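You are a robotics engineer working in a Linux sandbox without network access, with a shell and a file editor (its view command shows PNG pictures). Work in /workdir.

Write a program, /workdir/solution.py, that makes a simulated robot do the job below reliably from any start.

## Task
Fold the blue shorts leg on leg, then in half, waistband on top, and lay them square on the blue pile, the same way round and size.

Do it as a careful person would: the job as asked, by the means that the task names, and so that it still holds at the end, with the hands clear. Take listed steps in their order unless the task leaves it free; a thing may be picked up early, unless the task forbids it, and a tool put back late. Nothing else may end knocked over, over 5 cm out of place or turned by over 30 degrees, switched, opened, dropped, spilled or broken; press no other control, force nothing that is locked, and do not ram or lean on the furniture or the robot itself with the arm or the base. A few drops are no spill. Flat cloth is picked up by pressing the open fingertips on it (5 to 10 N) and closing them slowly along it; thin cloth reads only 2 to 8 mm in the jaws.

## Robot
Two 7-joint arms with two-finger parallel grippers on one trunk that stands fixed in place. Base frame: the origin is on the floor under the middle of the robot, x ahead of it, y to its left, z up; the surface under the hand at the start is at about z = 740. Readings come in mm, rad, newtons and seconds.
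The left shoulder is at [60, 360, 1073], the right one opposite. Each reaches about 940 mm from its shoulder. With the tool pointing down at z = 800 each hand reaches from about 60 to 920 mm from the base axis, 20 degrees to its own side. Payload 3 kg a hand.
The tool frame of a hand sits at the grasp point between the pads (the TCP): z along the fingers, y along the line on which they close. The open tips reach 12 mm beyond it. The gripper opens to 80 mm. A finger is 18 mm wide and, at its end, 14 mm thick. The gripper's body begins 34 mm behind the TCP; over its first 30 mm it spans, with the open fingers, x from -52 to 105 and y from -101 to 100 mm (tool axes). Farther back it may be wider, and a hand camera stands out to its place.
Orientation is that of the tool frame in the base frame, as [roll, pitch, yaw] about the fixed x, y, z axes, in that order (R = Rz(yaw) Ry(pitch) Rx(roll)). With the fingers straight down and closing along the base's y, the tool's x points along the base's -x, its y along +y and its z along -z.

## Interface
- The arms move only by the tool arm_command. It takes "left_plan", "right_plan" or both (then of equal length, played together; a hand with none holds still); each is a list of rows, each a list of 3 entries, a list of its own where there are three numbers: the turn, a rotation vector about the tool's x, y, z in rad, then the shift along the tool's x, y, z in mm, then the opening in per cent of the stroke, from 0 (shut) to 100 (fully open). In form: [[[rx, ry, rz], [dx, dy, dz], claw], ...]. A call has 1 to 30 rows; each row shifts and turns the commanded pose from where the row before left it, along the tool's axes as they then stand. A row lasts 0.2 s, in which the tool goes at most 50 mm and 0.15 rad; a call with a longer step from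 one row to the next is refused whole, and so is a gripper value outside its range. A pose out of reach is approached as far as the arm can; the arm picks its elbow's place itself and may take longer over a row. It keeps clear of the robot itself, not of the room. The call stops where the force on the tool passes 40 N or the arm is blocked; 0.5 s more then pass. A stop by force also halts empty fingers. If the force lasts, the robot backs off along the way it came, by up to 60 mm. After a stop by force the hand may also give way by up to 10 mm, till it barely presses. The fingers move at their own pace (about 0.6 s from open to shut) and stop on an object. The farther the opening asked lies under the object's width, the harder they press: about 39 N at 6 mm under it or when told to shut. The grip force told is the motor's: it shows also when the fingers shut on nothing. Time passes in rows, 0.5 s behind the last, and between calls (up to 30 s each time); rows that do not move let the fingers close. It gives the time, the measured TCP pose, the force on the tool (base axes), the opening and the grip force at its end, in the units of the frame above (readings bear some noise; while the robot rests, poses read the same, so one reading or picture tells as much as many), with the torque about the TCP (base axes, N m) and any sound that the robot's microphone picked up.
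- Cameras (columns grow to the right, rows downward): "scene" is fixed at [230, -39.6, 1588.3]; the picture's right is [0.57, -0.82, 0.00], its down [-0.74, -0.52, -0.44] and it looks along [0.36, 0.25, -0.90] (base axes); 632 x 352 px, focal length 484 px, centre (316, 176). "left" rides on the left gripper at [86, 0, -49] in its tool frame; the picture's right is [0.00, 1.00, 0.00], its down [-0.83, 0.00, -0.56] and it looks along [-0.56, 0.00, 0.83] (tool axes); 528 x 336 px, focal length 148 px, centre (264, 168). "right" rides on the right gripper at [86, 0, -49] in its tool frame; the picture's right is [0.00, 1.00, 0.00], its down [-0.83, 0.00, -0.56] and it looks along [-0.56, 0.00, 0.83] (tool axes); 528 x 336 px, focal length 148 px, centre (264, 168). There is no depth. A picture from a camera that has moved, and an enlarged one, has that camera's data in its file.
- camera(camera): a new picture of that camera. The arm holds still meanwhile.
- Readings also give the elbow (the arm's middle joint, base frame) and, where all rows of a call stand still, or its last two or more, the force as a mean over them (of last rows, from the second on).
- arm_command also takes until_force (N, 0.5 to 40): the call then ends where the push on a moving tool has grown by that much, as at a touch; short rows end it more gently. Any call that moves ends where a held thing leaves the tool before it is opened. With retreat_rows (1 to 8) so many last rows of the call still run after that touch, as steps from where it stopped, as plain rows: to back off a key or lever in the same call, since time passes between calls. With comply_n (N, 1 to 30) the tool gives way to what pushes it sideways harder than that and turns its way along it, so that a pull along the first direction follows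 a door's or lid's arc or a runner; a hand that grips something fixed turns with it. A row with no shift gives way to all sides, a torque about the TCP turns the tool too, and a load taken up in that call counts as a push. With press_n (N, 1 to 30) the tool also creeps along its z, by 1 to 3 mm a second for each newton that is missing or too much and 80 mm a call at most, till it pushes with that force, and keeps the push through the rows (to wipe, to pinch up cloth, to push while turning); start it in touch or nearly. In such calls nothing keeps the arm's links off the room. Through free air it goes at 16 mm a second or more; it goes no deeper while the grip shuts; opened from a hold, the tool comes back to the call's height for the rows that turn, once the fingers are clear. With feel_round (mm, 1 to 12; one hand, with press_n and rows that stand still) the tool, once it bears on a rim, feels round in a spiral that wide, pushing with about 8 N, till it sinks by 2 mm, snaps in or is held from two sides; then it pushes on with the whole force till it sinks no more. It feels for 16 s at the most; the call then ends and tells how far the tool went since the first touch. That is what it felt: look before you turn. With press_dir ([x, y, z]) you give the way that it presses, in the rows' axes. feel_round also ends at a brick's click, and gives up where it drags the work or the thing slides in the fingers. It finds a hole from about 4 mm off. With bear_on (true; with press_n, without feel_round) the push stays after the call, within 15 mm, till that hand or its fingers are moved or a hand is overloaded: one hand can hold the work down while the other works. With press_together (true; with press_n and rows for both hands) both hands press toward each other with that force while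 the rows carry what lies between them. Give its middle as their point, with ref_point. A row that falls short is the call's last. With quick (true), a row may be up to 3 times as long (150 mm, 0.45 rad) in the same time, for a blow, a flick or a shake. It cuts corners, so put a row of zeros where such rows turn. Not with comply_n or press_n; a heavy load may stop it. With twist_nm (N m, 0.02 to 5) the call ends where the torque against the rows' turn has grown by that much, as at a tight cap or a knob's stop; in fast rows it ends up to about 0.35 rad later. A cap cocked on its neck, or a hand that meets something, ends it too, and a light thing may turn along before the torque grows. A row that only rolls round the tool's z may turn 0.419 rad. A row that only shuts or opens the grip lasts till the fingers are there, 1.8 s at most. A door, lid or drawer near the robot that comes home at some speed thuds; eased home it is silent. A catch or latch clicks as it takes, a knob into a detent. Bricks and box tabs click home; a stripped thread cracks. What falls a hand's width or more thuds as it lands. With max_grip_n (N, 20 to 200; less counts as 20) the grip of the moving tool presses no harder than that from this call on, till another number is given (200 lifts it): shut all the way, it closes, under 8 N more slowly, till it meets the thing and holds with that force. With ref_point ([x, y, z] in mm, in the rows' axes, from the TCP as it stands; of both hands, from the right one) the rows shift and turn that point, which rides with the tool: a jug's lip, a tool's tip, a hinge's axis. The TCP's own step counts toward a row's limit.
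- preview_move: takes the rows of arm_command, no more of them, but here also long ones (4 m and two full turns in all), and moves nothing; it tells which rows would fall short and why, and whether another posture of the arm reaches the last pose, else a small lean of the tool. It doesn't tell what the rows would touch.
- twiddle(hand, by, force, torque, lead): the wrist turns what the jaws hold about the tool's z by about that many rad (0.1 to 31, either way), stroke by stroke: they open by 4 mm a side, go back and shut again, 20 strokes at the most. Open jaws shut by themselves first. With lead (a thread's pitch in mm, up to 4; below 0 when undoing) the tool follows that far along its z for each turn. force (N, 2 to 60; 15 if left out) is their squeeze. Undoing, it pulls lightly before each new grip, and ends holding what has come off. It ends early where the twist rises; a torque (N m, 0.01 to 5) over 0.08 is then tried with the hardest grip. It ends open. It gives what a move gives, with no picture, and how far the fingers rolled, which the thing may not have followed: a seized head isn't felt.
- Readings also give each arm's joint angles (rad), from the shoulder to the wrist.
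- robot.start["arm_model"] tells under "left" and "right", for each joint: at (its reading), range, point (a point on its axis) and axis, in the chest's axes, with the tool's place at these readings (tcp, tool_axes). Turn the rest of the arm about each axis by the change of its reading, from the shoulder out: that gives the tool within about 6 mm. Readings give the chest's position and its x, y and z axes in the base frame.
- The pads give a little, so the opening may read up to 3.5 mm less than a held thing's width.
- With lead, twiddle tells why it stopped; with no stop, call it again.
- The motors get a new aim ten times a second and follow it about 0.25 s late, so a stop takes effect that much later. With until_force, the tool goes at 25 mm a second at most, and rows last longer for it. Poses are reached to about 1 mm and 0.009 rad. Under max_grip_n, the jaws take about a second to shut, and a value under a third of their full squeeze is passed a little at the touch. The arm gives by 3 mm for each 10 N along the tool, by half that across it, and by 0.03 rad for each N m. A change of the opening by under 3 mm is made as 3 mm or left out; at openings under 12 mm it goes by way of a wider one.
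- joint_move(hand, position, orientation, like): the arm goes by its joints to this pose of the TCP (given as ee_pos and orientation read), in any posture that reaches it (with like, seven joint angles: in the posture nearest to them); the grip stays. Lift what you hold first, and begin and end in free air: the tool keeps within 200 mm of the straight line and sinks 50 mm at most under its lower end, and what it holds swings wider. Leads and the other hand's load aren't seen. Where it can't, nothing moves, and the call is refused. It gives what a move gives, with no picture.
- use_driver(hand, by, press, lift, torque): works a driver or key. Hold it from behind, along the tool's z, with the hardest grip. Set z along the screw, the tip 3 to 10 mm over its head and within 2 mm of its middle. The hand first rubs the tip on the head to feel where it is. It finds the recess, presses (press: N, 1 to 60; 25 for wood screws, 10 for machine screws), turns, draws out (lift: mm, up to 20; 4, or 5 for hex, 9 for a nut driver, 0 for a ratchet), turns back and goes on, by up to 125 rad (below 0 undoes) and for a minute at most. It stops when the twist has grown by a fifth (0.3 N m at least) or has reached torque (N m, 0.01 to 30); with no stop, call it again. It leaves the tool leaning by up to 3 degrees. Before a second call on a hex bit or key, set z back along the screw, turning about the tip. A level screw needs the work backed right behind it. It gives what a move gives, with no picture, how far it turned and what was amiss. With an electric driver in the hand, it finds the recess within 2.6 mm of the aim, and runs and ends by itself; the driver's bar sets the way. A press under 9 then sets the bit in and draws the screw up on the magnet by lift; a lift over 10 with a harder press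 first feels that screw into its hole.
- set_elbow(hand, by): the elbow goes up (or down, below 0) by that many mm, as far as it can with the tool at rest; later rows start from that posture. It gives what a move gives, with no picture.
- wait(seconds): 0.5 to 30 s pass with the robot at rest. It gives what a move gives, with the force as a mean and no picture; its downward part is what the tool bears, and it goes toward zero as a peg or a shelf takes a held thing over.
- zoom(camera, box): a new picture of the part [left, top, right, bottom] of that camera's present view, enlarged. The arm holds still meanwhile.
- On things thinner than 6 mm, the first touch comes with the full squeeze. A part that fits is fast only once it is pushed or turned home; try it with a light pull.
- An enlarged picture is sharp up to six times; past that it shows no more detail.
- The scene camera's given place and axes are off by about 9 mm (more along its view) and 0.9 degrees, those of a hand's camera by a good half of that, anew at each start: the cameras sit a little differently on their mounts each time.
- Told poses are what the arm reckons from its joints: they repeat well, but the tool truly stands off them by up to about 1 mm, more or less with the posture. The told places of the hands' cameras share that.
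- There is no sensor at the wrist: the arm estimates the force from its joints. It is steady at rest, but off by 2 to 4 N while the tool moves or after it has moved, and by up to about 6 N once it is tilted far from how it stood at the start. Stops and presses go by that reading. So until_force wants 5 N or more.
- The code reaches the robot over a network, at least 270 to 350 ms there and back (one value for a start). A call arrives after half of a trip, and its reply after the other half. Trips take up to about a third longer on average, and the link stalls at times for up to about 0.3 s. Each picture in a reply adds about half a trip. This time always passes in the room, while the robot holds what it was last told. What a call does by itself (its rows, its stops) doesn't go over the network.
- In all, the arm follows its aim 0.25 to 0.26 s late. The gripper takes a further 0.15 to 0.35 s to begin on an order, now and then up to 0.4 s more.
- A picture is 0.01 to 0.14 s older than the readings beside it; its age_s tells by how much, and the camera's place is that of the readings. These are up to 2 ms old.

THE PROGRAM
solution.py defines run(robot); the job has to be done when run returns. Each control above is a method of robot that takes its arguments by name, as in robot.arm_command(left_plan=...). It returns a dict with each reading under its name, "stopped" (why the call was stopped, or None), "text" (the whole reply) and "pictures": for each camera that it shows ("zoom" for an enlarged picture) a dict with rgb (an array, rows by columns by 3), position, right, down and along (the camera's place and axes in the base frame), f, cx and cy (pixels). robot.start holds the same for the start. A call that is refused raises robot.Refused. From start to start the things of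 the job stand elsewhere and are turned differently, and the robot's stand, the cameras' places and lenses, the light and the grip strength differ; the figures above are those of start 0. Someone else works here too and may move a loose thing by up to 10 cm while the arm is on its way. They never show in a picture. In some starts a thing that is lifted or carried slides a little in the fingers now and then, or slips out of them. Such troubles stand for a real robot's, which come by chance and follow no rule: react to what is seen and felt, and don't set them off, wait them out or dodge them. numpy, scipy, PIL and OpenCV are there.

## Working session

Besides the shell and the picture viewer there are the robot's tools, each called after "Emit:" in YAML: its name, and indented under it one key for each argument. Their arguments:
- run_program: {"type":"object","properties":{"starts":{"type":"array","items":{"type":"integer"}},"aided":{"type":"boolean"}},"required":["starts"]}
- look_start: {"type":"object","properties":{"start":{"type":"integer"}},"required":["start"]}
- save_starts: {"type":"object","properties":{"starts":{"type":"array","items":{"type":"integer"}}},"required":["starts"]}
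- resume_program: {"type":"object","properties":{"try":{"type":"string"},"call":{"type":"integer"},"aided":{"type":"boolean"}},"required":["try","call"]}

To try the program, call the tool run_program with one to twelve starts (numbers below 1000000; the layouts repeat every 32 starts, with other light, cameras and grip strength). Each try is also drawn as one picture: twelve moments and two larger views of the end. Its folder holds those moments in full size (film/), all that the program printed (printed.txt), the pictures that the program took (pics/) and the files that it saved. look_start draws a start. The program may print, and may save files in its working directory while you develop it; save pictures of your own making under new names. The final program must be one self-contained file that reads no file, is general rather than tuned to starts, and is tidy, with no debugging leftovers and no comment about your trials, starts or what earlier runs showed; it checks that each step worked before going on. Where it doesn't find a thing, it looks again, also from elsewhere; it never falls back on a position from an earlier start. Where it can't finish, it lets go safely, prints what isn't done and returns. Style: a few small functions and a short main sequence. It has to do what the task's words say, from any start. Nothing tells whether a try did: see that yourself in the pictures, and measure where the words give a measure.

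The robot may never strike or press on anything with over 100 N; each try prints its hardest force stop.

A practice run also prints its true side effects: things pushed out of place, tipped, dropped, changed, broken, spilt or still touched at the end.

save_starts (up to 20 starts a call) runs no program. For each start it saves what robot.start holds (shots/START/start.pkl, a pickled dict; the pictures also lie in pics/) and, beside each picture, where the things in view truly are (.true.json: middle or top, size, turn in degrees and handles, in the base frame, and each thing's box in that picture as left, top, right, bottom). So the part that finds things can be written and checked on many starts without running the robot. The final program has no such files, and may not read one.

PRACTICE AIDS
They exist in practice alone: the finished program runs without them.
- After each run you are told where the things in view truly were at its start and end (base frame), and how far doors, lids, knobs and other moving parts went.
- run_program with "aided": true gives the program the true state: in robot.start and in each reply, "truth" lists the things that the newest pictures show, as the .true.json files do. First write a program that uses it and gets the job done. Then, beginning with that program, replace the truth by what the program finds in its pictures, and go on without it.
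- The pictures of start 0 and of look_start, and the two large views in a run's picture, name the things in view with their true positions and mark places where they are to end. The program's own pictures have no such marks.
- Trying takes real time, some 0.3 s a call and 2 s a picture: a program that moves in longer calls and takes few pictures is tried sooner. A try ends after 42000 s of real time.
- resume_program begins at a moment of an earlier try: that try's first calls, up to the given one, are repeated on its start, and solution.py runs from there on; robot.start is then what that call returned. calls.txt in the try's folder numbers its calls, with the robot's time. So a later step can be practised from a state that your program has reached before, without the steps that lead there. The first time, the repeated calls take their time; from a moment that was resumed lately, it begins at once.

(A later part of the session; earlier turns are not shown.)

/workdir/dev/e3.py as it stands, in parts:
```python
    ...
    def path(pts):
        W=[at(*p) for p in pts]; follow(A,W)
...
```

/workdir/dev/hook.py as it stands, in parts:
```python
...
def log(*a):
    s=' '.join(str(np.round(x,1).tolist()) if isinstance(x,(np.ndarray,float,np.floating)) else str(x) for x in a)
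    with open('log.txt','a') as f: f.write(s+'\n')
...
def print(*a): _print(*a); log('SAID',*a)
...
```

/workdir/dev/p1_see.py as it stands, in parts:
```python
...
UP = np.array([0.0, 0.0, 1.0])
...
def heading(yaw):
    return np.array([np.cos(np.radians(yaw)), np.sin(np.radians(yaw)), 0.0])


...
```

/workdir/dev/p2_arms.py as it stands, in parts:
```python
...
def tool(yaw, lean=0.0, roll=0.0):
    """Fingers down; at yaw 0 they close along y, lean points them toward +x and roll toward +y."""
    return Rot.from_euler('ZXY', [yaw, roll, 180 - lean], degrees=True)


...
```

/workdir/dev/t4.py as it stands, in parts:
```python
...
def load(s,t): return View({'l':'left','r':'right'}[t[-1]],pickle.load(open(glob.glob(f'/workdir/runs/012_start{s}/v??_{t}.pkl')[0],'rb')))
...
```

```bash
cd /workdir; cat dev/v15.py; cat dev/rm.py dev/om.py dev/vm.py dev/ls.sh; ls runs; python3 dev/rm.py 015 5
```

```text
IDS=[0,2,6,9,10,15,16,19,20,21,25,30]
def variant(s):
    k=IDS.index(s)
    v=dict(PEEK=1,END_ROLL=[0,22][k%2],SLACK=[0,10][k//2%2],END_Z=[31,27][k//6])
    if k//4==1: v.update(WAIST_WAY=[(0.087, 0.98), (0.12, 0.90), (0.3, 0.76), (0.55, 0.56), (0.8, 0.3), (1.02, 0.08)])
    if k//4==2: v.update(ARC=0.94,HEM_WAY=[(0.08, 0.93), (0.14, 0.88), (0.3, 0.76), (0.55, 0.56), (0.8, 0.3), (0.95, 0.06)],WAIST_WAY=[(0.087, 0.94), (0.19, 0.9), (0.36, 0.79), (0.58, 0.58), (0.82, 0.28), (1.02, 0.08)])
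    return v
"""result montage in the pile's frame, calibrated: rm.py RUN [cols] [starts] [tag]"""
import sys,glob,cv2,numpy as np,os,pickle,re,ast
sys.path.insert(0,'dev'); from p1_see import *
run=sys.argv[1]; cols=int(sys.argv[2]) if len(sys.argv)>2 else 4
ds=sorted(glob.glob(f'runs/{run}_start*'),key=lambda d:int(d.split('start')[1]))
if len(sys.argv)>3 and sys.argv[3]!='-': ds=[f'runs/{run}_start{s}' for s in sys.argv[3].split(',')]
tag=sys.argv[4] if len(sys.argv)>4 else 'stack-r'
W=1680//cols; res=440/W; ims=[]
for d in ds:
    fs=sorted(glob.glob(f'{d}/v[0-9][0-9]_{tag}.pkl'))
    if not fs: continue
    L=[l for l in open(d+'/log.txt') if l.startswith('PILE')]
    m=re.search(r'\], ([-\d.]+), (\[[^\]]*\])\)',L[-1])
    if m: ps=float(m[1]); c=np.array(ast.literal_eval(m[2]))
    else:
        P=Patch(pickle.load(open(d+'/piles.pkl','rb'))[0][0]); ps=P.yaw+0.9; c=P.middle+2*P.u-5*P.v
    p=pickle.load(open(fs[0],'rb')); V=View(p['hand'],p); u,v=heading(ps),heading(ps+90)
    S,T=np.meshgrid(np.arange(185,-185,-res),np.arange(220,-220,-res)[:W],indexing='ij')
    q=V.pixels(np.array([c[0],c[1],785])+S[...,None]*u+T[...,None]*v,p['mounts']).astype(np.float32)
    im=cv2.remap(p['rgb'],q,None,cv2.INTER_CUBIC)[:,:,::-1].copy(); im=np.clip(255*(im/255.)**0.75,0,255).astype(np.uint8)
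    cv2.rectangle(im,(int((220-158.5)/res),int((185-139)/res)),(int((220+158.5)/res),int((185+139)/res)),(0,255,255),1)
    cv2.putText(im,d.split('start')[1],(4,16),0,0.55,(0,0,255),2); ims.append(im)
while len(ims)%cols: ims.append(np.zeros_like(ims[0]))
cv2.imwrite('dev/a.png',np.vstack([np.hstack(ims[i:i+cols]) for i in range(0,len(ims),cols)]))
"""ortho montage: om.py RUNNO tag x0,x1,y0,y1 [cols] [starts] [z]"""
import sys,glob,cv2,numpy as np,os,pickle
sys.path.insert(0,'dev'); from lib import ortho
run,tags=sys.argv[1],sys.argv[2].split(','); x0,x1,y0,y1=map(int,sys.argv[3].split(',')); cols=int(sys.argv[4])
ds=sorted(glob.glob(f'runs/{run}_start*'),key=lambda d:int(d.split('start')[1]))
if len(sys.argv)>5 and sys.argv[5]!='-': ds=[f'runs/{run}_start{s}' for s in sys.argv[5].split(',')]
z=float(sys.argv[6]) if len(sys.argv)>6 else 748
res=(y1-y0)/(1680//cols); ims=[]
for d in ds:
  for t in tags:
    for f in sorted(glob.glob(f'{d}/v[0-9][0-9]_{t}.pkl')):
        im=ortho(pickle.load(open(f,'rb')),z,(x0,x1),(y0,y1),res)[:,:,::-1].copy()
        im=np.clip(255*(im/255.)**0.8,0,255).astype(np.uint8)
        cv2.putText(im,d.split('start')[1]+' '+os.path.basename(f)[4:-4],(4,16),0,0.55,(0,0,255),2); ims.append(im)
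while len(ims)%cols: ims.append(np.zeros_like(ims[0]))
cv2.imwrite('dev/a.png',np.vstack([np.hstack(ims[i:i+cols]) for i in range(0,len(ims),cols)]))
"""montage of one tagged picture over all starts of a run: vm.py RUNNO tag[,tag] [cols] [starts]"""
import sys,glob,cv2,numpy as np,os,re
run,tags=sys.argv[1],sys.argv[2].split(','); cols=int(sys.argv[3]) if len(sys.argv)>3 else 4
ds=sorted(glob.glob(f'runs/{run}_start*'),key=lambda d:int(d.split('start')[1]))
if len(sys.argv)>4: ds=[f'runs/{run}_start{s}' for s in sys.argv[4].split(',')]
W=1680//cols; H=int(W*0.62); ims=[]
for d in ds:
    for t in tags:
        for f in sorted(glob.glob(f'{d}/v[0-9][0-9]_{t}.png')) or [None]:
            im=cv2.resize(cv2.imread(f),(W,H),interpolation=cv2.INTER_AREA) if f else np.zeros((H,W,3),np.uint8)
            cv2.putText(im,d.split('start')[1]+' '+(os.path.basename(f)[4:-4] if f else t),(4,16),0,0.55,(0,0,255),2); ims.append(im)
while len(ims)%cols: ims.append(np.zeros((H,W,3),np.uint8))
cv2.imwrite('dev/a.png',np.vstack([np.hstack(ims[i:i+cols]) for i in range(0,len(ims),cols)]))
#!/bin/bash
# ls.sh RUN pattern
cd /workdir; for d in $(ls -d runs/$1_start* | sort -t t -k3 -n); do echo "${d##*start}: $(grep -E "$2" $d/log.txt | sed -e 's/, /,/g' -e "s/'//g" -e 's/left: /L/;s/right: /R/' | cut -c1-${3:-170} | tr '\n' ' ')"; done
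002_start1
004_start0
005_start0
006_start0
006_start3
007_start0
007_start3
007_start4
007_start5
008_start4
009_start4
010_start0
010_start11
010_start18
010_start22
010_start24
010_start27
010_start28
010_start29
010_start3
010_start4
010_start5
010_start7
011_start0
011_start11
011_start18
011_start22
011_start24
011_start27
011_start28
011_start29
011_start3
011_start4
011_start5
011_start7
012_start1
012_start14
012_start15
012_start16
012_start17
012_start19
012_start2
012_start21
012_start30
012_start6
012_start8
012_start9
014_start0
014_start10
014_start15
014_start16
014_start19
014_start2
014_start20
014_start25
014_start26
014_start30
014_start31
014_start6
015_start0
015_start10
015_start15
015_start16
015_start19
015_start2
015_start20
015_start21
015_start25
015_start30
015_start6
015_start9
```

View /workdir/dev/a.png

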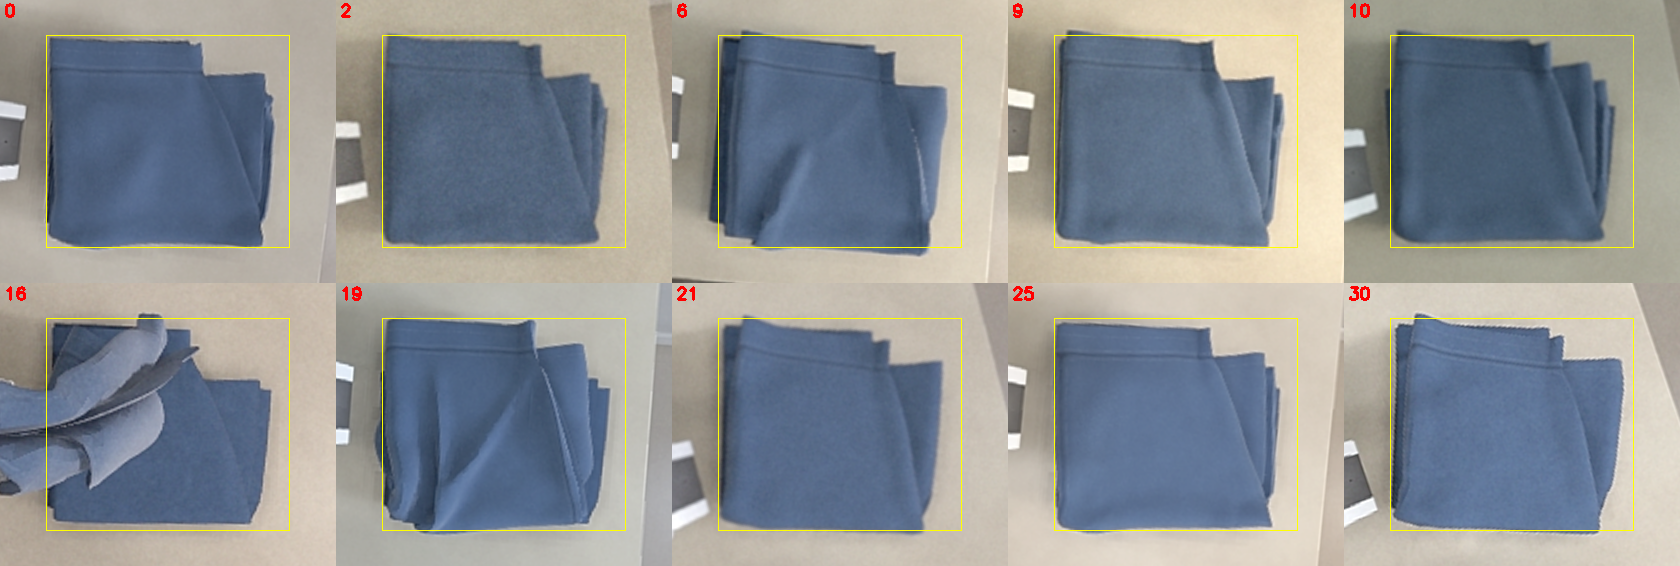

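```bash
cd /workdir; dev/ls.sh 015 'OVER|STRIP' 260; ls runs/015_start0; cat runs/015_start0/printed.txt | tail -20; python3 -c "
import json
print(json.dumps(json.load(open('shots/0/pics/000_scene.true.json')),indent=0)[:2500].replace('\n',' '))"
```

```text
0: STRIP o[297,-87] yaw 4.5 size [472,300] ([[18,-335,761],[-3,-316,742],[472,-192,743],[472,-180,764],[468,4,750]],767.0) [[-147,146],[-118,147],[-111,146],[-47,149]] OVER far,left [0,-1] near,right [7,-2] ([[192,-145,773],[229,-133,781],[273,-36,774],[266,-42,789],[269,148,792]],813.0) 
2: STRIP o[287,-105] yaw 6.5 size [471,309] ([[21,-364,765],[1,-342,742],[471,-191,743],[468,-196,765],[455,-10,752]],766.0) [[-153,148],[-117,152],[-106,153],[-37,150]] OVER far,left [5,3] near,right [3,-8] ([[209,-135,766],[227,-120,781],[272,-29,775],[260,-52,790],[273,137,789]],807.0) 
6: STRIP o[292,-32] yaw 2.25 size [470,286] ([[6,-279,755],[-2,-311,742],[477,-196,743],[470,-201,767],[478,-14,752]],770.0) [[-141,135],[-119,139],[-114,142],[-52,138]] OVER far,left [8,-4] near,right [11,0] ([[183,-102,773],[209,-158,768],[266,-59,774],[250,-76,796],[276,110,789]],815.0) 
9: STRIP o[295,-70] yaw 1.75 size [469,305] ([[12,-334,752],[0,-313,742],[477,-201,743],[478,-193,767],[480,-11,753]],768.0) [[-152,142],[-115,152],[-108,151],[-40,149]] OVER far,left [10,2] near,right [3,2] ([[193,-139,773],[221,-130,789],[269,-45,774],[265,-49,795],[278,136,789]],806.0) 
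10: STRIP o[298,-84] yaw 2.0 size [468,318] ([[12,-343,746],[-1,-316,742],[475,-197,743],[470,-198,773],[475,-15,753]],775.0) [[-159,147],[-116,158],[-105,159],[-34,154]] OVER far,left [10,2] near,right [1,-9] ([[218,-134,771],[240,-112,775],[270,-32,773],[260,-50,797],[276,137,789]],809.0) 
15: 
16: STRIP o[299,-31] yaw 1.25 size [469,312] ([[14,-337,750],[5,-315,742],[479,-197,743],[478,-201,767],[481,-16,754]],770.0) [[-156,144],[-116,154],[-107,155],[-37,151]] OVER far,left [12,-4] near,right [-4,-6] ([[100,139,879],[74,95,854],[225,-27,841],[256,42,852],[266,115,784]],1070.0) 
19: STRIP o[347,-44] yaw 3.5 size [477,288] ([[9,-253,755],[-4,-313,742],[476,-201,744],[475,-183,767],[478,-3,744]],768.0) [[-144,140],[-127,139],[-122,140],[-57,136]] OVER far,left [5,2] near,right [12,-6] ([[199,-31,773],[244,-113,765],[263,-41,775],[265,-29,805],[267,153,782]],825.0) 
20: 
21: STRIP o[304,-52] yaw 2.75 size [471,293] ([[10,-317,751],[-4,-308,742],[477,-204,744],[477,-192,769],[483,-7,746]],769.0) [[-145,137],[-118,146],[-112,144],[-52,143]] OVER far,left [9,-4] near,right [8,-5] ([[212,-131,772],[218,-141,789],[261,-54,775],[244,-71,795],[273,115,800]],807.0) 
25: STRIP o[301,-83] yaw 2.5 size [473,315] ([[16,-346,757],[-5,-319,742],[472,-200,743],[472,-199,766],[469,-15,751]],767.0) [[-157,149],[-116,156],[-106,157],[-34,156]] OVER far,left [-2,0] near,right [8,-8] ([[213,-137,772],[232,-124,779],[265,-31,774],[261,-47,791],[267,142,786]],808.0) 
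30: STRIP o[292,-44] yaw 3.5 size [476,289] ([[10,-285,768],[-1,-317,742],[475,-203,744],[474,-186,769],[479,-5,743]],777.0) [[-144,137],[-123,144],[-117,143],[-56,137]] OVER far,left [10,-3] near,right [7,3] ([[208,-133,770],[222,-153,778],[266,-57,776],[247,-68,799],[275,118,798]],810.0) 
calls.txt
film
film.png
log.txt
pics
piles.pkl
printed.txt
solution.py
v01_survey-l.pkl
v01_survey-l.png
v02_survey-r.pkl
v02_survey-r.png
v03_survey-l.pkl
v03_survey-l.png
v04_survey-r.pkl
v04_survey-r.png
v05_survey-l.pkl
v05_survey-l.png
v06_survey-r.pkl
v06_survey-r.png
v07_survey-l.pkl
v07_survey-l.png
v08_survey-r.pkl
v08_survey-r.png
v09_square-l.pkl
v09_square-l.png
v10_square-r.pkl
v10_square-r.png
v11_square-l.pkl
v11_square-l.png
v12_square-r.pkl
v12_square-r.png
v13_raw-r.pkl
v13_raw-r.png
v14_pile-r.pkl
v14_pile-r.png
v15_pile-r.pkl
v15_pile-r.png
v16_strip-l.pkl
v16_strip-l.png
v17_strip-r.pkl
v17_strip-r.png
v18_stack-r.pkl
v18_stack-r.png
The shorts are folded and lie on the pile.
{ "time_s": 0.0, "things": [ { "name": "blue shorts", "centre": [ 578.0, 70.0, 743.0 ], "corners": [ [ 340.0, 387.0, 746.0 ], [ 340.0, -247.0, 746.0 ], [ 820.0, -128.0, 747.0 ], [ 819.0, 265.0, 751.0 ] ], "top_z": 758.0, "own_corners": [ [ 340.0, 387.0, 746.0 ], [ 340.0, -247.0, 746.0 ], [ 820.0, -128.0, 747.0 ], [ 819.0, 265.0, 751.0 ] ], "lies_open": 1.0, "neck": [ 820.0, 70.0, 742.0 ], "box": [ 169, 70, 505, 352 ] }, { "name": "folded blue shorts", "centre": [ 525.0, -464.0, 764.0 ], "size": [ 317.0, 278.0, 16.0 ], "yaw": -83.0, "tilt": 0, "foot_top_z": [ 756.0, 772.0 ], "box": [ 615, 323, 632, 346 ] }, { "name": "folded blue shorts", "centre": [ 518.0, -462.0, 748.0 ], "size": [ 317.0, 278.0, 16.0 ], "yaw": -86.0, "tilt": 0, "foot_top_z": [ 737.0, 758.0 ] } ] }
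```

View /workdir/start0/pics/000_scene.png

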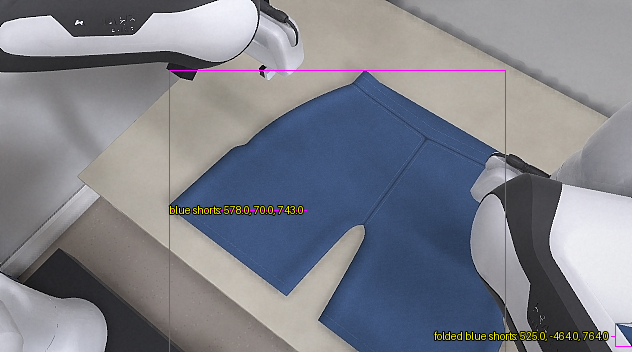

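```bash
cd /workdir; dev/ls.sh 015 'FOLDED' 200 | sed -e 's/FOLDED [0-9.]* //'; python3 dev/om.py 015 raw-r,strip-r 260,860,-280,200 6 0,2,9,10,21,25
```

```text
0: ([[27,-300,775],[-3,-315,742],[472,-192,744],[472,-175,763],[468,2,753]],775.0) 
2: ([[-2,-298,753],[1,-342,742],[471,-190,745],[465,-177,774],[454,-8,761]],774.0) 
6: ([[7,-258,758],[-3,-310,742],[477,-196,744],[471,-184,773],[477,-11,758]],773.0) 
9: ([[0,-255,749],[0,-313,743],[476,-200,745],[475,-177,771],[481,-12,756]],771.0) 
10: ([[-1,-254,764],[-1,-315,743],[475,-196,745],[466,-167,777],[474,-15,761]],777.0) 
15: ([[3,-244,757],[0,-315,743],[478,-195,745],[460,-150,768],[477,4,742]],774.0) 
16: ([[7,-267,753],[4,-314,742],[479,-196,745],[471,-169,780],[480,-14,760]],780.0) 
19: ([[10,-246,755],[-5,-313,743],[473,-203,745],[473,-170,768],[479,-7,747]],777.0) 
20: ([[15,-259,759],[-4,-315,743],[474,-204,745],[476,-175,769],[479,-10,752]],771.0) 
21: ([[2,-231,751],[-4,-307,743],[477,-204,745],[476,-172,773],[483,-9,751]],773.0) 
25: ([[0,-274,758],[-5,-321,743],[472,-199,745],[469,-182,772],[469,-13,759]],772.0) 
30: ([[9,-239,751],[-3,-314,743],[475,-203,745],[474,-165,773],[481,-6,747]],773.0) 
```

View /workdir/dev/a.png

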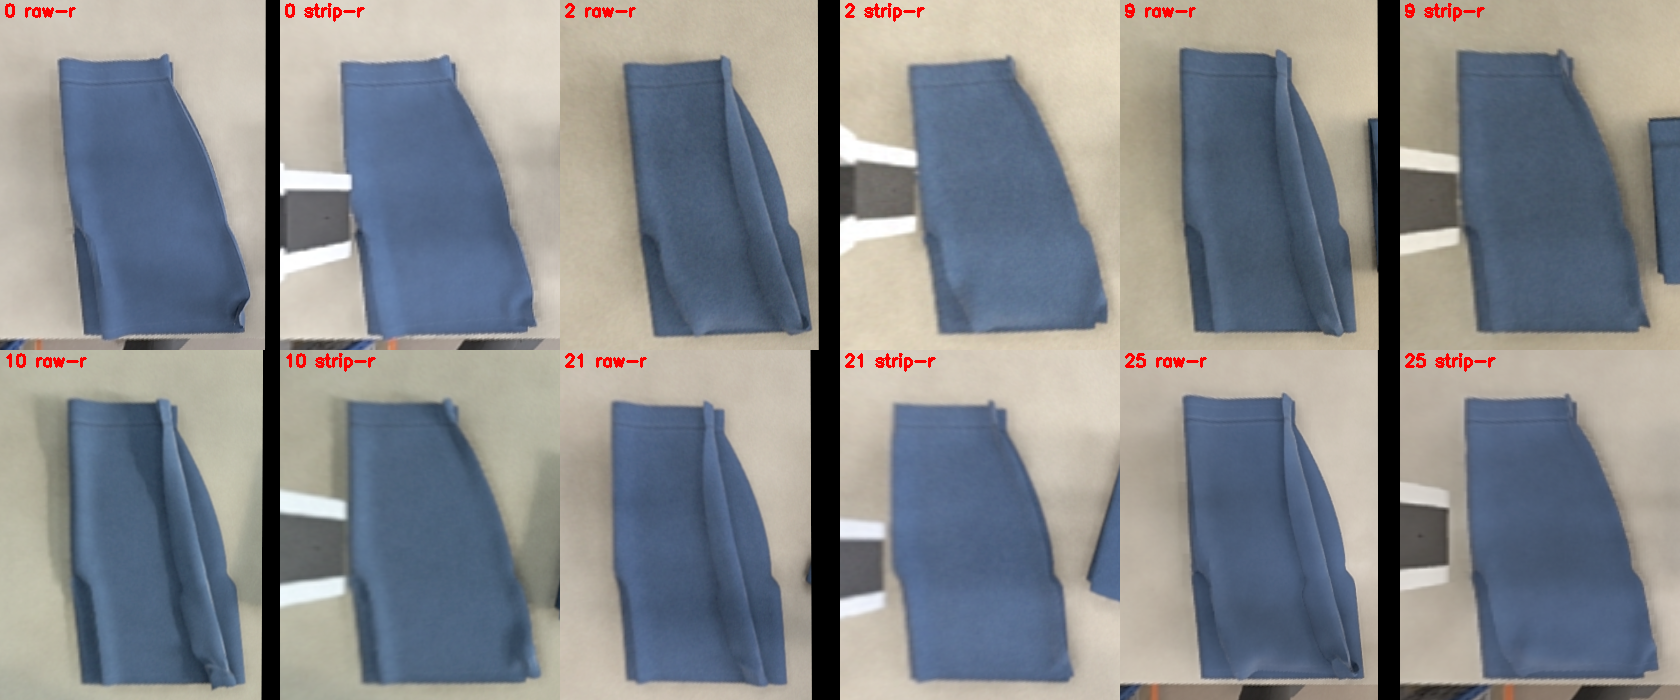

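```bash
cd /workdir; dev/ls.sh 015 'END' 60 | tr '\n' ' '; echo; cat runs/015_start9/calls.txt | cut -c1-90 | tail -32; grep -E '^ +[0-9]+ carry' runs/015_start9/log.txt | cut -c1-200
```

```text
0: VARIANT {PEEK: 1,END_ROLL: 0,SLACK: 0,END_Z: 31} END 2276.0 165.2  2: VARIANT {PEEK: 1,END_ROLL: 22,SLACK: 0,END_Z: 31} END 1962.0 137.3  6: VARIANT {PEEK: 1,END_ROLL: 0,SLACK: 10,END_Z: 31} END 2222.7 152.9  9: VARIANT {PEEK: 1,END_ROLL: 22,SLACK: 10,END_Z: 31} END 2068.6 148.3  10: VARIANT {PEEK: 1,END_ROLL: 0,SLACK: 0,END_Z: 31,WAIST_WAY: [ END 1957.9 145.3  15: VARIANT {PEEK: 1,END_ROLL: 22,SLACK: 0,END_Z: 31,WAIST_WAY:  END 847.7 79.0  16: VARIANT {PEEK: 1,END_ROLL: 0,SLACK: 10,END_Z: 27,WAIST_WAY:  END 2141.6 144.6  19: VARIANT {PEEK: 1,END_ROLL: 22,SLACK: 10,END_Z: 27,WAIST_WAY: END 2248.7 158.7  20: VARIANT {PEEK: 1,END_ROLL: 0,SLACK: 0,END_Z: 27,ARC: 0.94,HE END 1117.9 88.2  21: VARIANT {PEEK: 1,END_ROLL: 22,SLACK: 0,END_Z: 27,ARC: 0.94,H END 2149.5 167.3  25: VARIANT {PEEK: 1,END_ROLL: 0,SLACK: 10,END_Z: 27,ARC: 0.94,H END 2041.0 146.1  30: VARIANT {PEEK: 1,END_ROLL: 22,SLACK: 10,END_Z: 27,ARC: 0.94, END 2113.1 151.1  
37 79.5 s arm_command
38 80.8 s arm_command
39 83.6 s arm_command
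40 85.7 s arm_command
41 87.7 s arm_command
42 91.2 s arm_command
43 92.5 s arm_command
44 95.2 s arm_command
45 97.2 s arm_command
46 99.3 s arm_command
47 101.8 s arm_command
48 103.0 s arm_command
49 105.0 s arm_command
50 107.4 s arm_command
51 107.8 s camera
52 110.0 s arm_command
53 110.4 s camera
54 113.0 s arm_command
55 113.3 s camera
56 113.8 s camera
57 116.3 s arm_command
58 117.9 s arm_command
59 122.4 s arm_command
60 124.8 s arm_command
61 128.0 s arm_command
62 132.8 s arm_command
63 137.5 s arm_command
64 140.4 s arm_command
65 143.5 s arm_command
66 145.8 s arm_command
67 146.2 s camera
68 148.3 s arm_command
    57 carry  | [498, 48, 826] F[1, -2, 0] w80.0 | [504, -158, 827] F[-1, 0, 0] w80.0 
    58 carry  | [497, 50, 768] F[-1, 1, 1] w80.0 | [505, -158, 768] F[0, 1, -1] w80.0 
    59 carry {'press_n': 10} | [498, 46, 760] F[-1, 1, 4] w22.1 | [506, -156, 758] F[-1, -1, 2] w21.3 STOP stopped in row 16 (right hand): the held thing left the tool; the commanded pose is now th
    60 carry {'press_n': 10} | [499, 44, 760] F[-1, -1, 10] w9.1 | [507, -157, 759] F[-1, 0, 11] w10.4 
    61 carry  | [499, 44, 1056] F[1, -2, -3] w8.5 | [506, -159, 1056] F[1, 2, -1] w8.5 
    62 carry  | [665, -272, 1060] F[1, -1, -2] w7.2 | [681, -475, 1059] F[-2, 3, -2] w8.2 
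    63 carry  | [416, -294, 804] F[1, -1, 1] w7.0 | [437, -498, 798] F[6, 2, 9] w8.8 
    64 carry  | [416, -293, 984] F[3, 1, -1] w48.0 | [434, -497, 963] F[0, 1, -1] w48.0 
```

View /workdir/runs/015_start9/film.png

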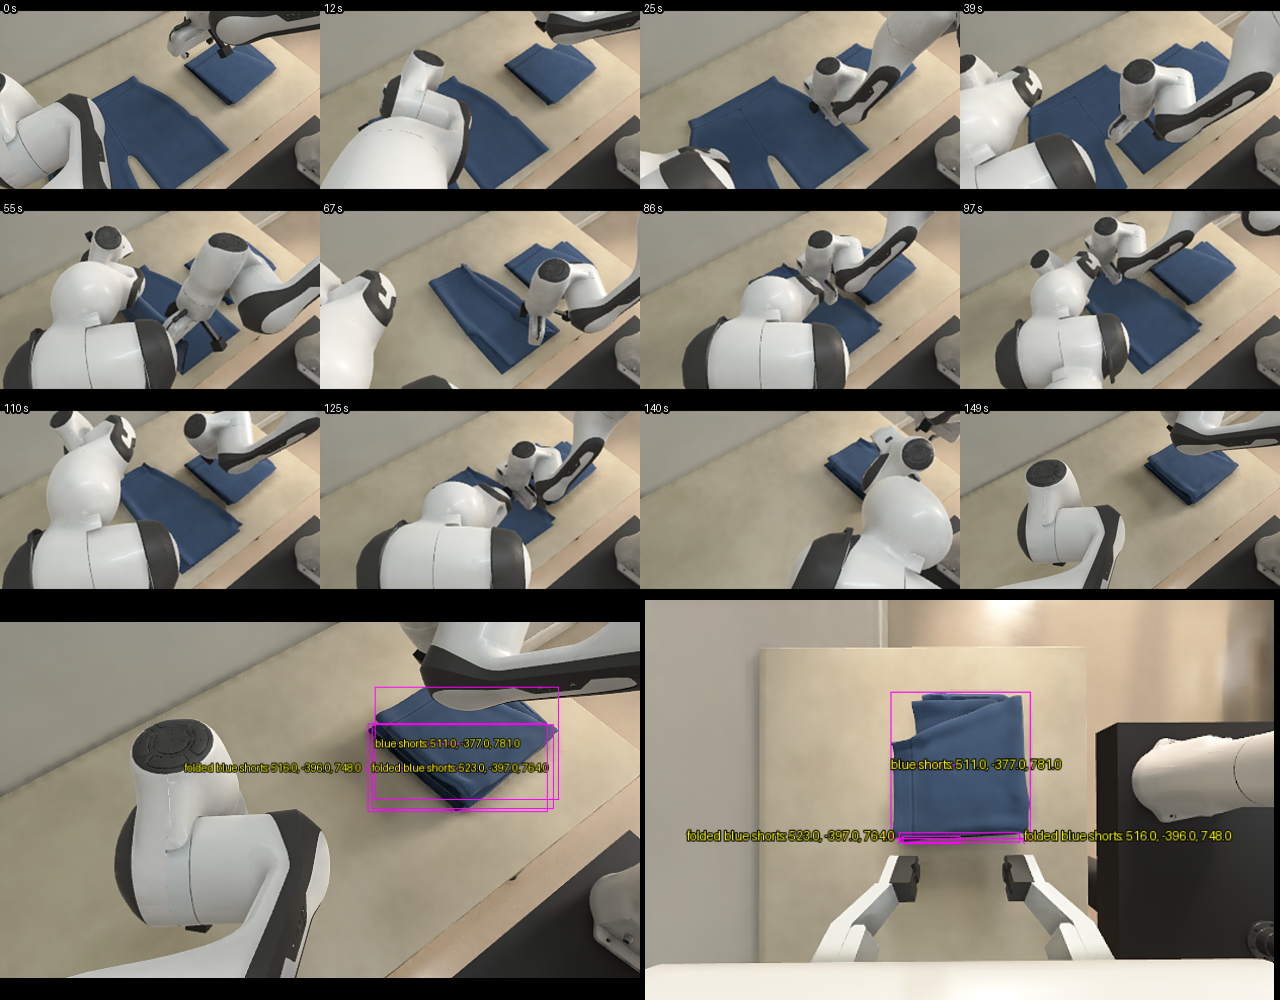

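```bash
cd /workdir; python3 dev/om.py 015 raw-r,strip-r 260,860,-280,200 6 6,19,30,16,15,20; for s in 15 20; do grep -E 'smooth|SQUARE' runs/015_start$s/log.txt | tail -3| cut -c1-220; done; for s in 6 19 9; do grep -E '^ +[0-9]+ fold|PINCH' runs/015_start$s/log.txt | head -12| cut -c1-150; done
```

```text
    35 smooth  | [346, 35, 768] F[0, 1, 0] w32.0 | [345, -91, 813] F[0, 0, 1] w47.7 
    36 smooth {'press_n': 6} | [346, 33, 763] F[0, 0, 1] w32.0 | [345, -91, 813] F[0, 0, 1] w47.7 
    37 smooth  | [346, 33, 763] F[0, 1, 0] w32.0 | [344, -90, 775] F[-1, 0, 0] w47.7 
    39 smooth  | [344, 3, 767] F[0, 2, 0] w31.9 | [344, -121, 812] F[0, 0, 0] w47.9 
    40 smooth {'press_n': 6} | [344, 0, 759] F[0, 2, 3] w31.9 | [344, -121, 812] F[0, 0, 0] w47.9 
    41 smooth  | [344, 0, 759] F[1, 1, 3] w31.9 | [344, -122, 775] F[2, 0, 0] w47.9 
    23 fold  | [681, 369, 886] F[1, 2, 1] w40.0 | [406, 53, 902] F[0, 0, 0] w33.9 
    24 fold  | [740, 309, 824] F[-2, 0, 2] w40.0 | [310, 423, 825] F[-1, 0, 0] w33.9 
    25 fold  | [736, 309, 766] F[0, 1, 2] w40.0 | [306, 422, 764] F[0, 0, 0] w33.9 
    26 fold {'press_n': 9} | [743, 292, 758] F[0, 2, 10] w6.4 | [320, 415, 757] F[-1, 1, 10] w3.8 
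PINCH {'left': 6.4, 'right': 3.8}
    27 fold  | [742, 119, 909] F[-1, 1, 1] w6.1 | [328, 108, 1026] F[1, 0, -1] w2.6 
    28 fold  | [742, -31, 769] F[-4, 0, 3] w6.1 | [320, -135, 773] F[3, 1, 0] w2.6 
    29 fold  | [712, -31, 849] F[0, 1, 2] w40.3 | [320, -180, 853] F[1, 1, 0] w39.7 
    30 fold  | [617, 233, 951] F[0, 1, 2] w0.0 | [346, -66, 871] F[0, 0, 0] w0.0 
PINCH {'left': 8.7, 'right': 9.3}
    23 fold  | [740, 359, 884] F[-1, -1, -1] w40.0 | [466, 48, 902] F[1, -1, 0] w34.1 
    24 fold  | [798, 298, 826] F[1, 0, -1] w40.0 | [372, 417, 826] F[0, -1, -1] w34.1 
    25 fold  | [794, 300, 764] F[-1, 0, 1] w40.0 | [366, 414, 765] F[2, 1, -1] w34.1 
    26 fold {'press_n': 9} | [800, 283, 758] F[-1, 3, 11] w4.2 | [380, 409, 758] F[0, 3, 11] w4.0 
PINCH {'left': 4.2, 'right': 4.0}
    27 fold  | [800, 112, 904] F[0, 1, 1] w4.2 | [391, 102, 1025] F[0, 2, -1] w1.8 
    28 fold  | [799, -33, 768] F[-4, 0, 3] w4.2 | [380, -142, 772] F[4, 1, -1] w1.8 
    29 fold  | [770, -33, 847] F[0, 0, 0] w40.3 | [379, -186, 853] F[0, 0, -2] w39.8 
    30 fold  | [676, 226, 952] F[0, -2, -1] w0.0 | [405, -73, 872] F[1, -2, 0] w0.0 
PINCH {'left': 8.6, 'right': 7.9}
    23 fold  | [679, 338, 885] F[1, 1, 0] w40.0 | [406, 24, 903] F[0, 0, -1] w34.1 
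    24 fold  | [739, 279, 826] F[-2, 0, -1] w40.0 | [310, 395, 824] F[-2, -1, -1] w34.1 
    25 fold  | [734, 280, 765] F[0, 1, -1] w40.0 | [307, 393, 766] F[0, 0, -1] w34.1 
    26 fold {'press_n': 9} | [741, 262, 758] F[-2, 4, 9] w4.5 | [320, 386, 757] F[-1, 2, 9] w3.1 
PINCH {'left': 4.5, 'right': 3.1}
    27 fold  | [741, 92, 907] F[-2, 2, 0] w4.5 | [331, 77, 1026] F[0, 0, 1] w2.9 
    28 fold  | [740, -60, 769] F[-4, -1, 0] w4.5 | [320, -165, 771] F[3, 1, 4] w2.9 
    29 fold  | [711, -58, 848] F[0, 2, -1] w39.6 | [319, -210, 851] F[0, -1, 0] w39.9 
    30 fold  | [616, 202, 953] F[1, 0, 1] w0.0 | [347, -95, 873] F[0, 0, 1] w0.0 
PINCH {'left': 9.1, 'right': 10.4}
```

View /workdir/dev/a.png

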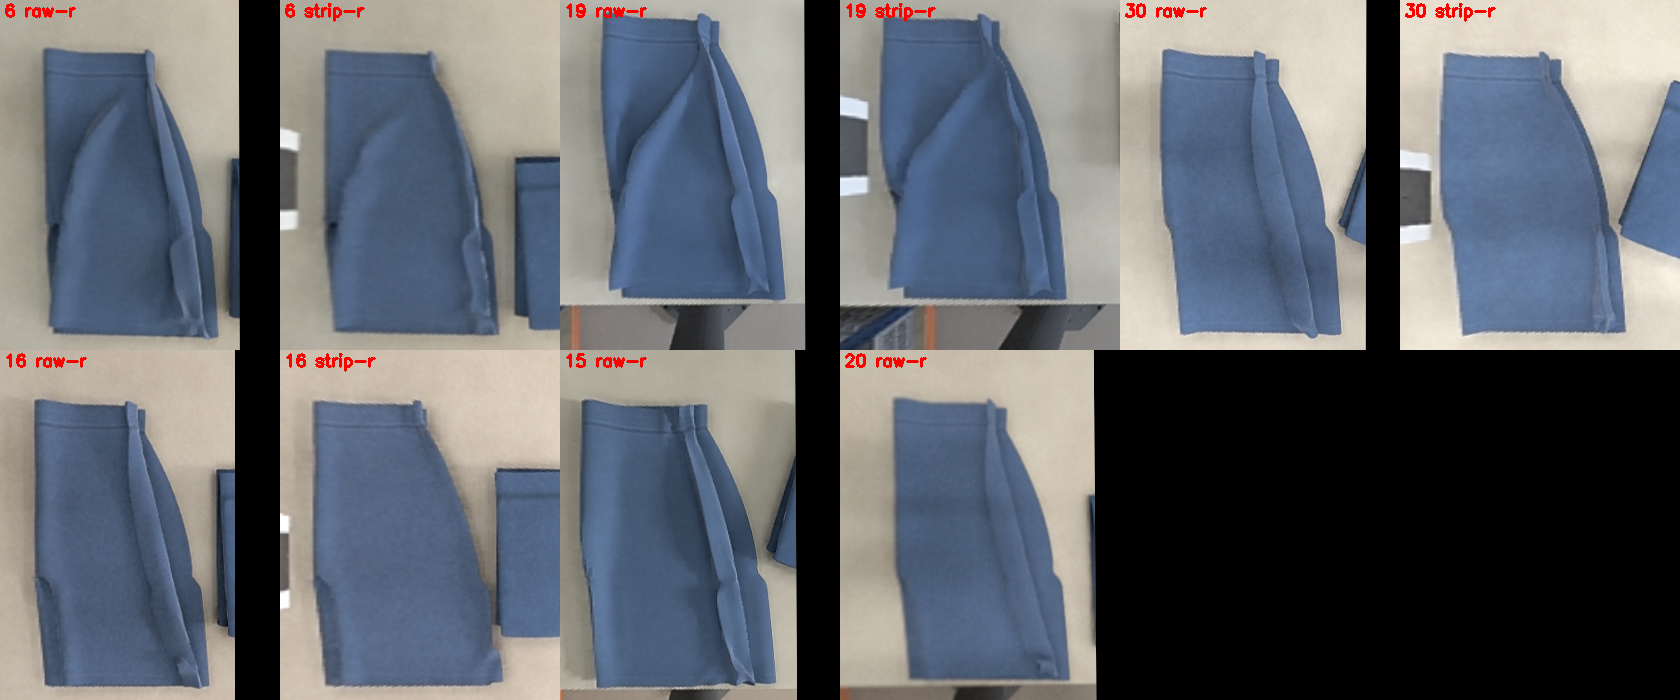

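```bash
cd /workdir; cat > dev/t5.py <<'E'
import json,sys,numpy as np,glob
sys.path.insert(0,'dev')
exec(open('dev/p1_see.py').read()+open('dev/p2_arms.py').read())
out=[]
for s in range(32):
    T=[t for f in glob.glob(f'shots/{s}/pics/*.true.json') for t in json.load(open(f))['things']]
    P=[t for t in T if t['name'].startswith('folded') and t['centre'][2]>756]
    if not P: out.append(f'{s}: ?'); continue
    c=np.array(P[0]['centre'],float); yaw=P[0]['yaw']+90; u,v=heading(yaw),heading(yaw+90)
    end=c-101*u+(153-40)*v; end[2]=803
    def ex(p,turn):
        a=turn.apply(UP); w=p-207*a-[60,360,1073]; return np.hypot(w@a,np.linalg.norm(np.cross(w,a))-88)-706
    top=end+250*u+235*UP
    for sw in range(0,90,2):
        if ex(end+250*heading(yaw+sw)+235*UP,tool(yaw+sw-90,30,60))<0: break
    out.append(f'{s}: ({c[0]:.0f},{c[1]:.0f}) y{yaw:.0f} end{ex(end,tool(yaw-90,30,25)):.0f} top{ex(top,tool(yaw-90,30,60)):.0f} best{min(ex(top,tool(yaw-90,l,r)) for l in range(0,70,5) for r in range(0,90,5)):.0f} sw{sw}')
for i in range(0,32,3): print(' | '.join(out[i:i+3]))
E
python3 dev/t5.py
```

```text
0: (525,-464) y7 end-75 top-10 best-14 sw0 | 1: (628,-415) y0 end-72 top46 best46 sw16 | 2: (496,-472) y-7 end-92 top20 best19 sw8
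3: (664,-464) y-24 end3 top179 best178 sw66 | 4: (509,-457) y13 end-77 top-41 best-49 sw0 | 5: (552,-482) y5 end-50 top27 best24 sw10
6: (443,-354) y1 end-210 top-130 best-131 sw0 | 7: (625,-482) y13 end-6 top53 best48 sw18 | 8: (461,-464) y3 end-104 top-38 best-41 sw0
9: (523,-397) y5 end-136 top-56 best-58 sw0 | 10: (506,-449) y-11 end-109 top21 best21 sw8 | 11: (509,-479) y-4 end-79 top24 best23 sw8
12: (508,-492) y-8 end-70 top46 best46 sw16 | 13: (603,-499) y9 end-8 top61 best58 sw22 | 14: (635,-478) y-20 end-11 top156 best156 sw56
15: ? | 16: (522,-339) y2 end-188 top-90 best-90 sw0 | 17: (638,-506) y4 end10 top105 best103 sw36
18: (524,-467) y19 end-49 top-36 best-51 sw0 | 19: ? | 20: (478,-407) y4 end-147 top-76 best-78 sw0
21: (546,-412) y-15 end-118 top32 best32 sw14 | 22: (616,-512) y4 end4 top94 best93 sw32 | 23: (577,-479) y6 end-41 top38 best35 sw12
24: (525,-444) y-10 end-104 top26 best26 sw10 | 25: (603,-481) y6 end-27 top57 best55 sw20 | 26: (646,-454) y-3 end-32 top95 best95 sw32
27: (527,-431) y0 end-110 top-13 best-14 sw0 | 28: (661,-451) y-3 end-26 top104 best104 sw34 | 29: (587,-466) y13 end-38 top16 best10 sw6
30: (534,-373) y-19 end-152 top8 best8 sw4 | 31: (612,-397) y1 end-95 top19 best18 sw8
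```

```bash
cd /workdir; cat > dev/fw.py <<'E'
import sys,glob,re
for run in sys.argv[1:]:
  for d in sorted(glob.glob(f'runs/{run}_start*'),key=lambda d:int(d.split('start')[1])):
    L=[l for l in open(d+'/log.txt') if re.match(r' +\d+ fold',l) or l.startswith('PINCH')]
    P=[i for i,l in enumerate(L) if l.startswith('PINCH') and i+1<len(L) and 'fold' in L[i+1] and 'fold' in L[i-1]]
    if not P: continue
    i=P[-1]
    print(run,d.split('start')[1],len(P),' / '.join(' '.join(re.findall(r'F\[[^\]]*\] w[\d.]+',l)).replace(', ',',') for l in [L[i-1]]+L[i+1:i+3]))
E
python3 dev/fw.py 014 015
```

```text
014 0 2 F[-2,2,8] w6.8 F[-1,1,12] w3.2 / F[-3,1,2] w6.8 F[1,0,-1] w3.2 / F[-4,0,5] w6.8 F[2,1,4] w3.2
014 2 1 F[0,4,9] w4.5 F[-4,1,9] w3.9 / F[-2,0,0] w4.2 F[2,0,-1] w3.6 / F[-2,1,1] w4.2 F[3,0,1] w3.6
014 10 1 F[-2,5,9] w5.3 F[-1,4,10] w4.8 / F[-2,2,0] w5.3 F[2,2,1] w4.5 / F[-4,2,0] w5.3 F[5,2,1] w4.5
014 16 2 F[0,-2,0] w5.0 F[-1,1,-2] w33.9 / F[0,-1,-4] w5.0 F[0,2,0] w0.0 / F[0,-1,-2] w5.0 F[0,2,-1] w0.0
014 19 1 F[0,1,8] w5.3 F[-1,4,10] w3.3 / F[-1,0,0] w5.3 F[2,2,-4] w3.3 / F[-4,0,1] w5.3 F[3,2,4] w3.3
014 20 1 F[-2,3,8] w5.0 F[0,1,10] w4.5 / F[-3,0,-1] w4.8 F[2,-1,-1] w3.9 / F[-3,1,0] w4.8 F[1,1,1] w3.9
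014 25 1 F[0,3,9] w7.0 F[0,4,10] w3.4 / F[-1,1,-2] w4.7 F[2,1,-2] w3.2 / F[-2,1,0] w4.9 F[3,2,-2] w3.2
014 26 1 F[-1,3,9] w4.5 F[-1,2,12] w3.2 / F[-1,0,-2] w4.3 F[3,0,0] w3.1 / F[-1,0,1] w4.3 F[3,1,-1] w3.2
014 30 1 F[-1,3,9] w6.6 F[-2,2,10] w3.9 / F[2,1,0] w6.2 F[2,0,1] w3.5 / F[-3,0,3] w6.2 F[4,1,2] w3.5
014 31 2 F[-1,0,11] w6.1 F[2,4,14] w2.9 / F[-1,0,0] w4.6 F[2,1,-2] w2.9 / F[-1,0,2] w4.6 F[3,2,1] w2.9
015 0 3 F[-1,3,12] w7.2 F[-2,1,12] w3.6 / F[-3,2,4] w6.8 F[1,1,0] w3.2 / F[-3,2,4] w6.8 F[5,1,2] w3.2
015 2 1 F[-1,4,9] w5.6 F[-5,2,8] w3.5 / F[-2,2,2] w5.6 F[0,0,-2] w3.5 / F[-4,0,1] w5.7 F[5,2,2] w3.4
015 6 1 F[0,2,10] w6.4 F[-1,1,10] w3.8 / F[-1,1,1] w6.1 F[1,0,-1] w2.6 / F[-4,0,3] w6.1 F[3,1,0] w2.6
015 9 1 F[-2,4,9] w4.5 F[-1,2,9] w3.1 / F[-2,2,0] w4.5 F[0,0,1] w2.9 / F[-4,-1,0] w4.5 F[3,1,4] w2.9
015 10 1 F[-1,4,10] w8.1 F[-2,4,10] w3.1 / F[-1,2,1] w7.8 F[2,2,-1] w3.1 / F[-4,3,4] w8.1 F[6,2,1] w3.1
015 15 1 F[-1,4,10] w8.3 F[0,3,11] w4.2 / F[-1,0,1] w8.3 F[0,0,-1] w1.9 / F[-1,0,1] w8.3 F[1,-1,0] w1.9
015 16 1 F[-1,3,10] w9.8 F[-2,5,11] w4.2 / F[0,-1,-4] w9.0 F[1,4,-2] w4.2 / F[-4,-2,-1] w8.4 F[3,5,2] w4.5
015 19 1 F[-1,3,11] w4.2 F[0,3,11] w4.0 / F[0,1,1] w4.2 F[0,2,-1] w1.8 / F[-4,0,3] w4.2 F[4,1,-1] w1.8
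015 20 2 F[-2,2,9] w5.9 F[-2,2,12] w4.2 / F[-4,-1,-2] w5.9 F[1,1,-1] w3.9 / F[-5,1,-1] w5.9 F[4,2,1] w4.2
015 21 1 F[-3,5,10] w5.9 F[1,-1,11] w3.3 / F[-4,3,1] w5.9 F[4,-1,1] w3.3 / F[-4,2,3] w6.3 F[5,0,2] w3.3
015 25 1 F[-1,2,9] w5.4 F[0,4,10] w3.6 / F[-2,1,0] w5.6 F[1,0,-1] w3.6 / F[-3,0,1] w5.6 F[4,3,0] w3.6
015 30 2 F[0,3,9] w8.6 F[-2,2,12] w3.9 / F[0,0,1] w8.6 F[0,0,1] w3.9 / F[-1,1,2] w8.6 F[2,-1,2] w3.9
```

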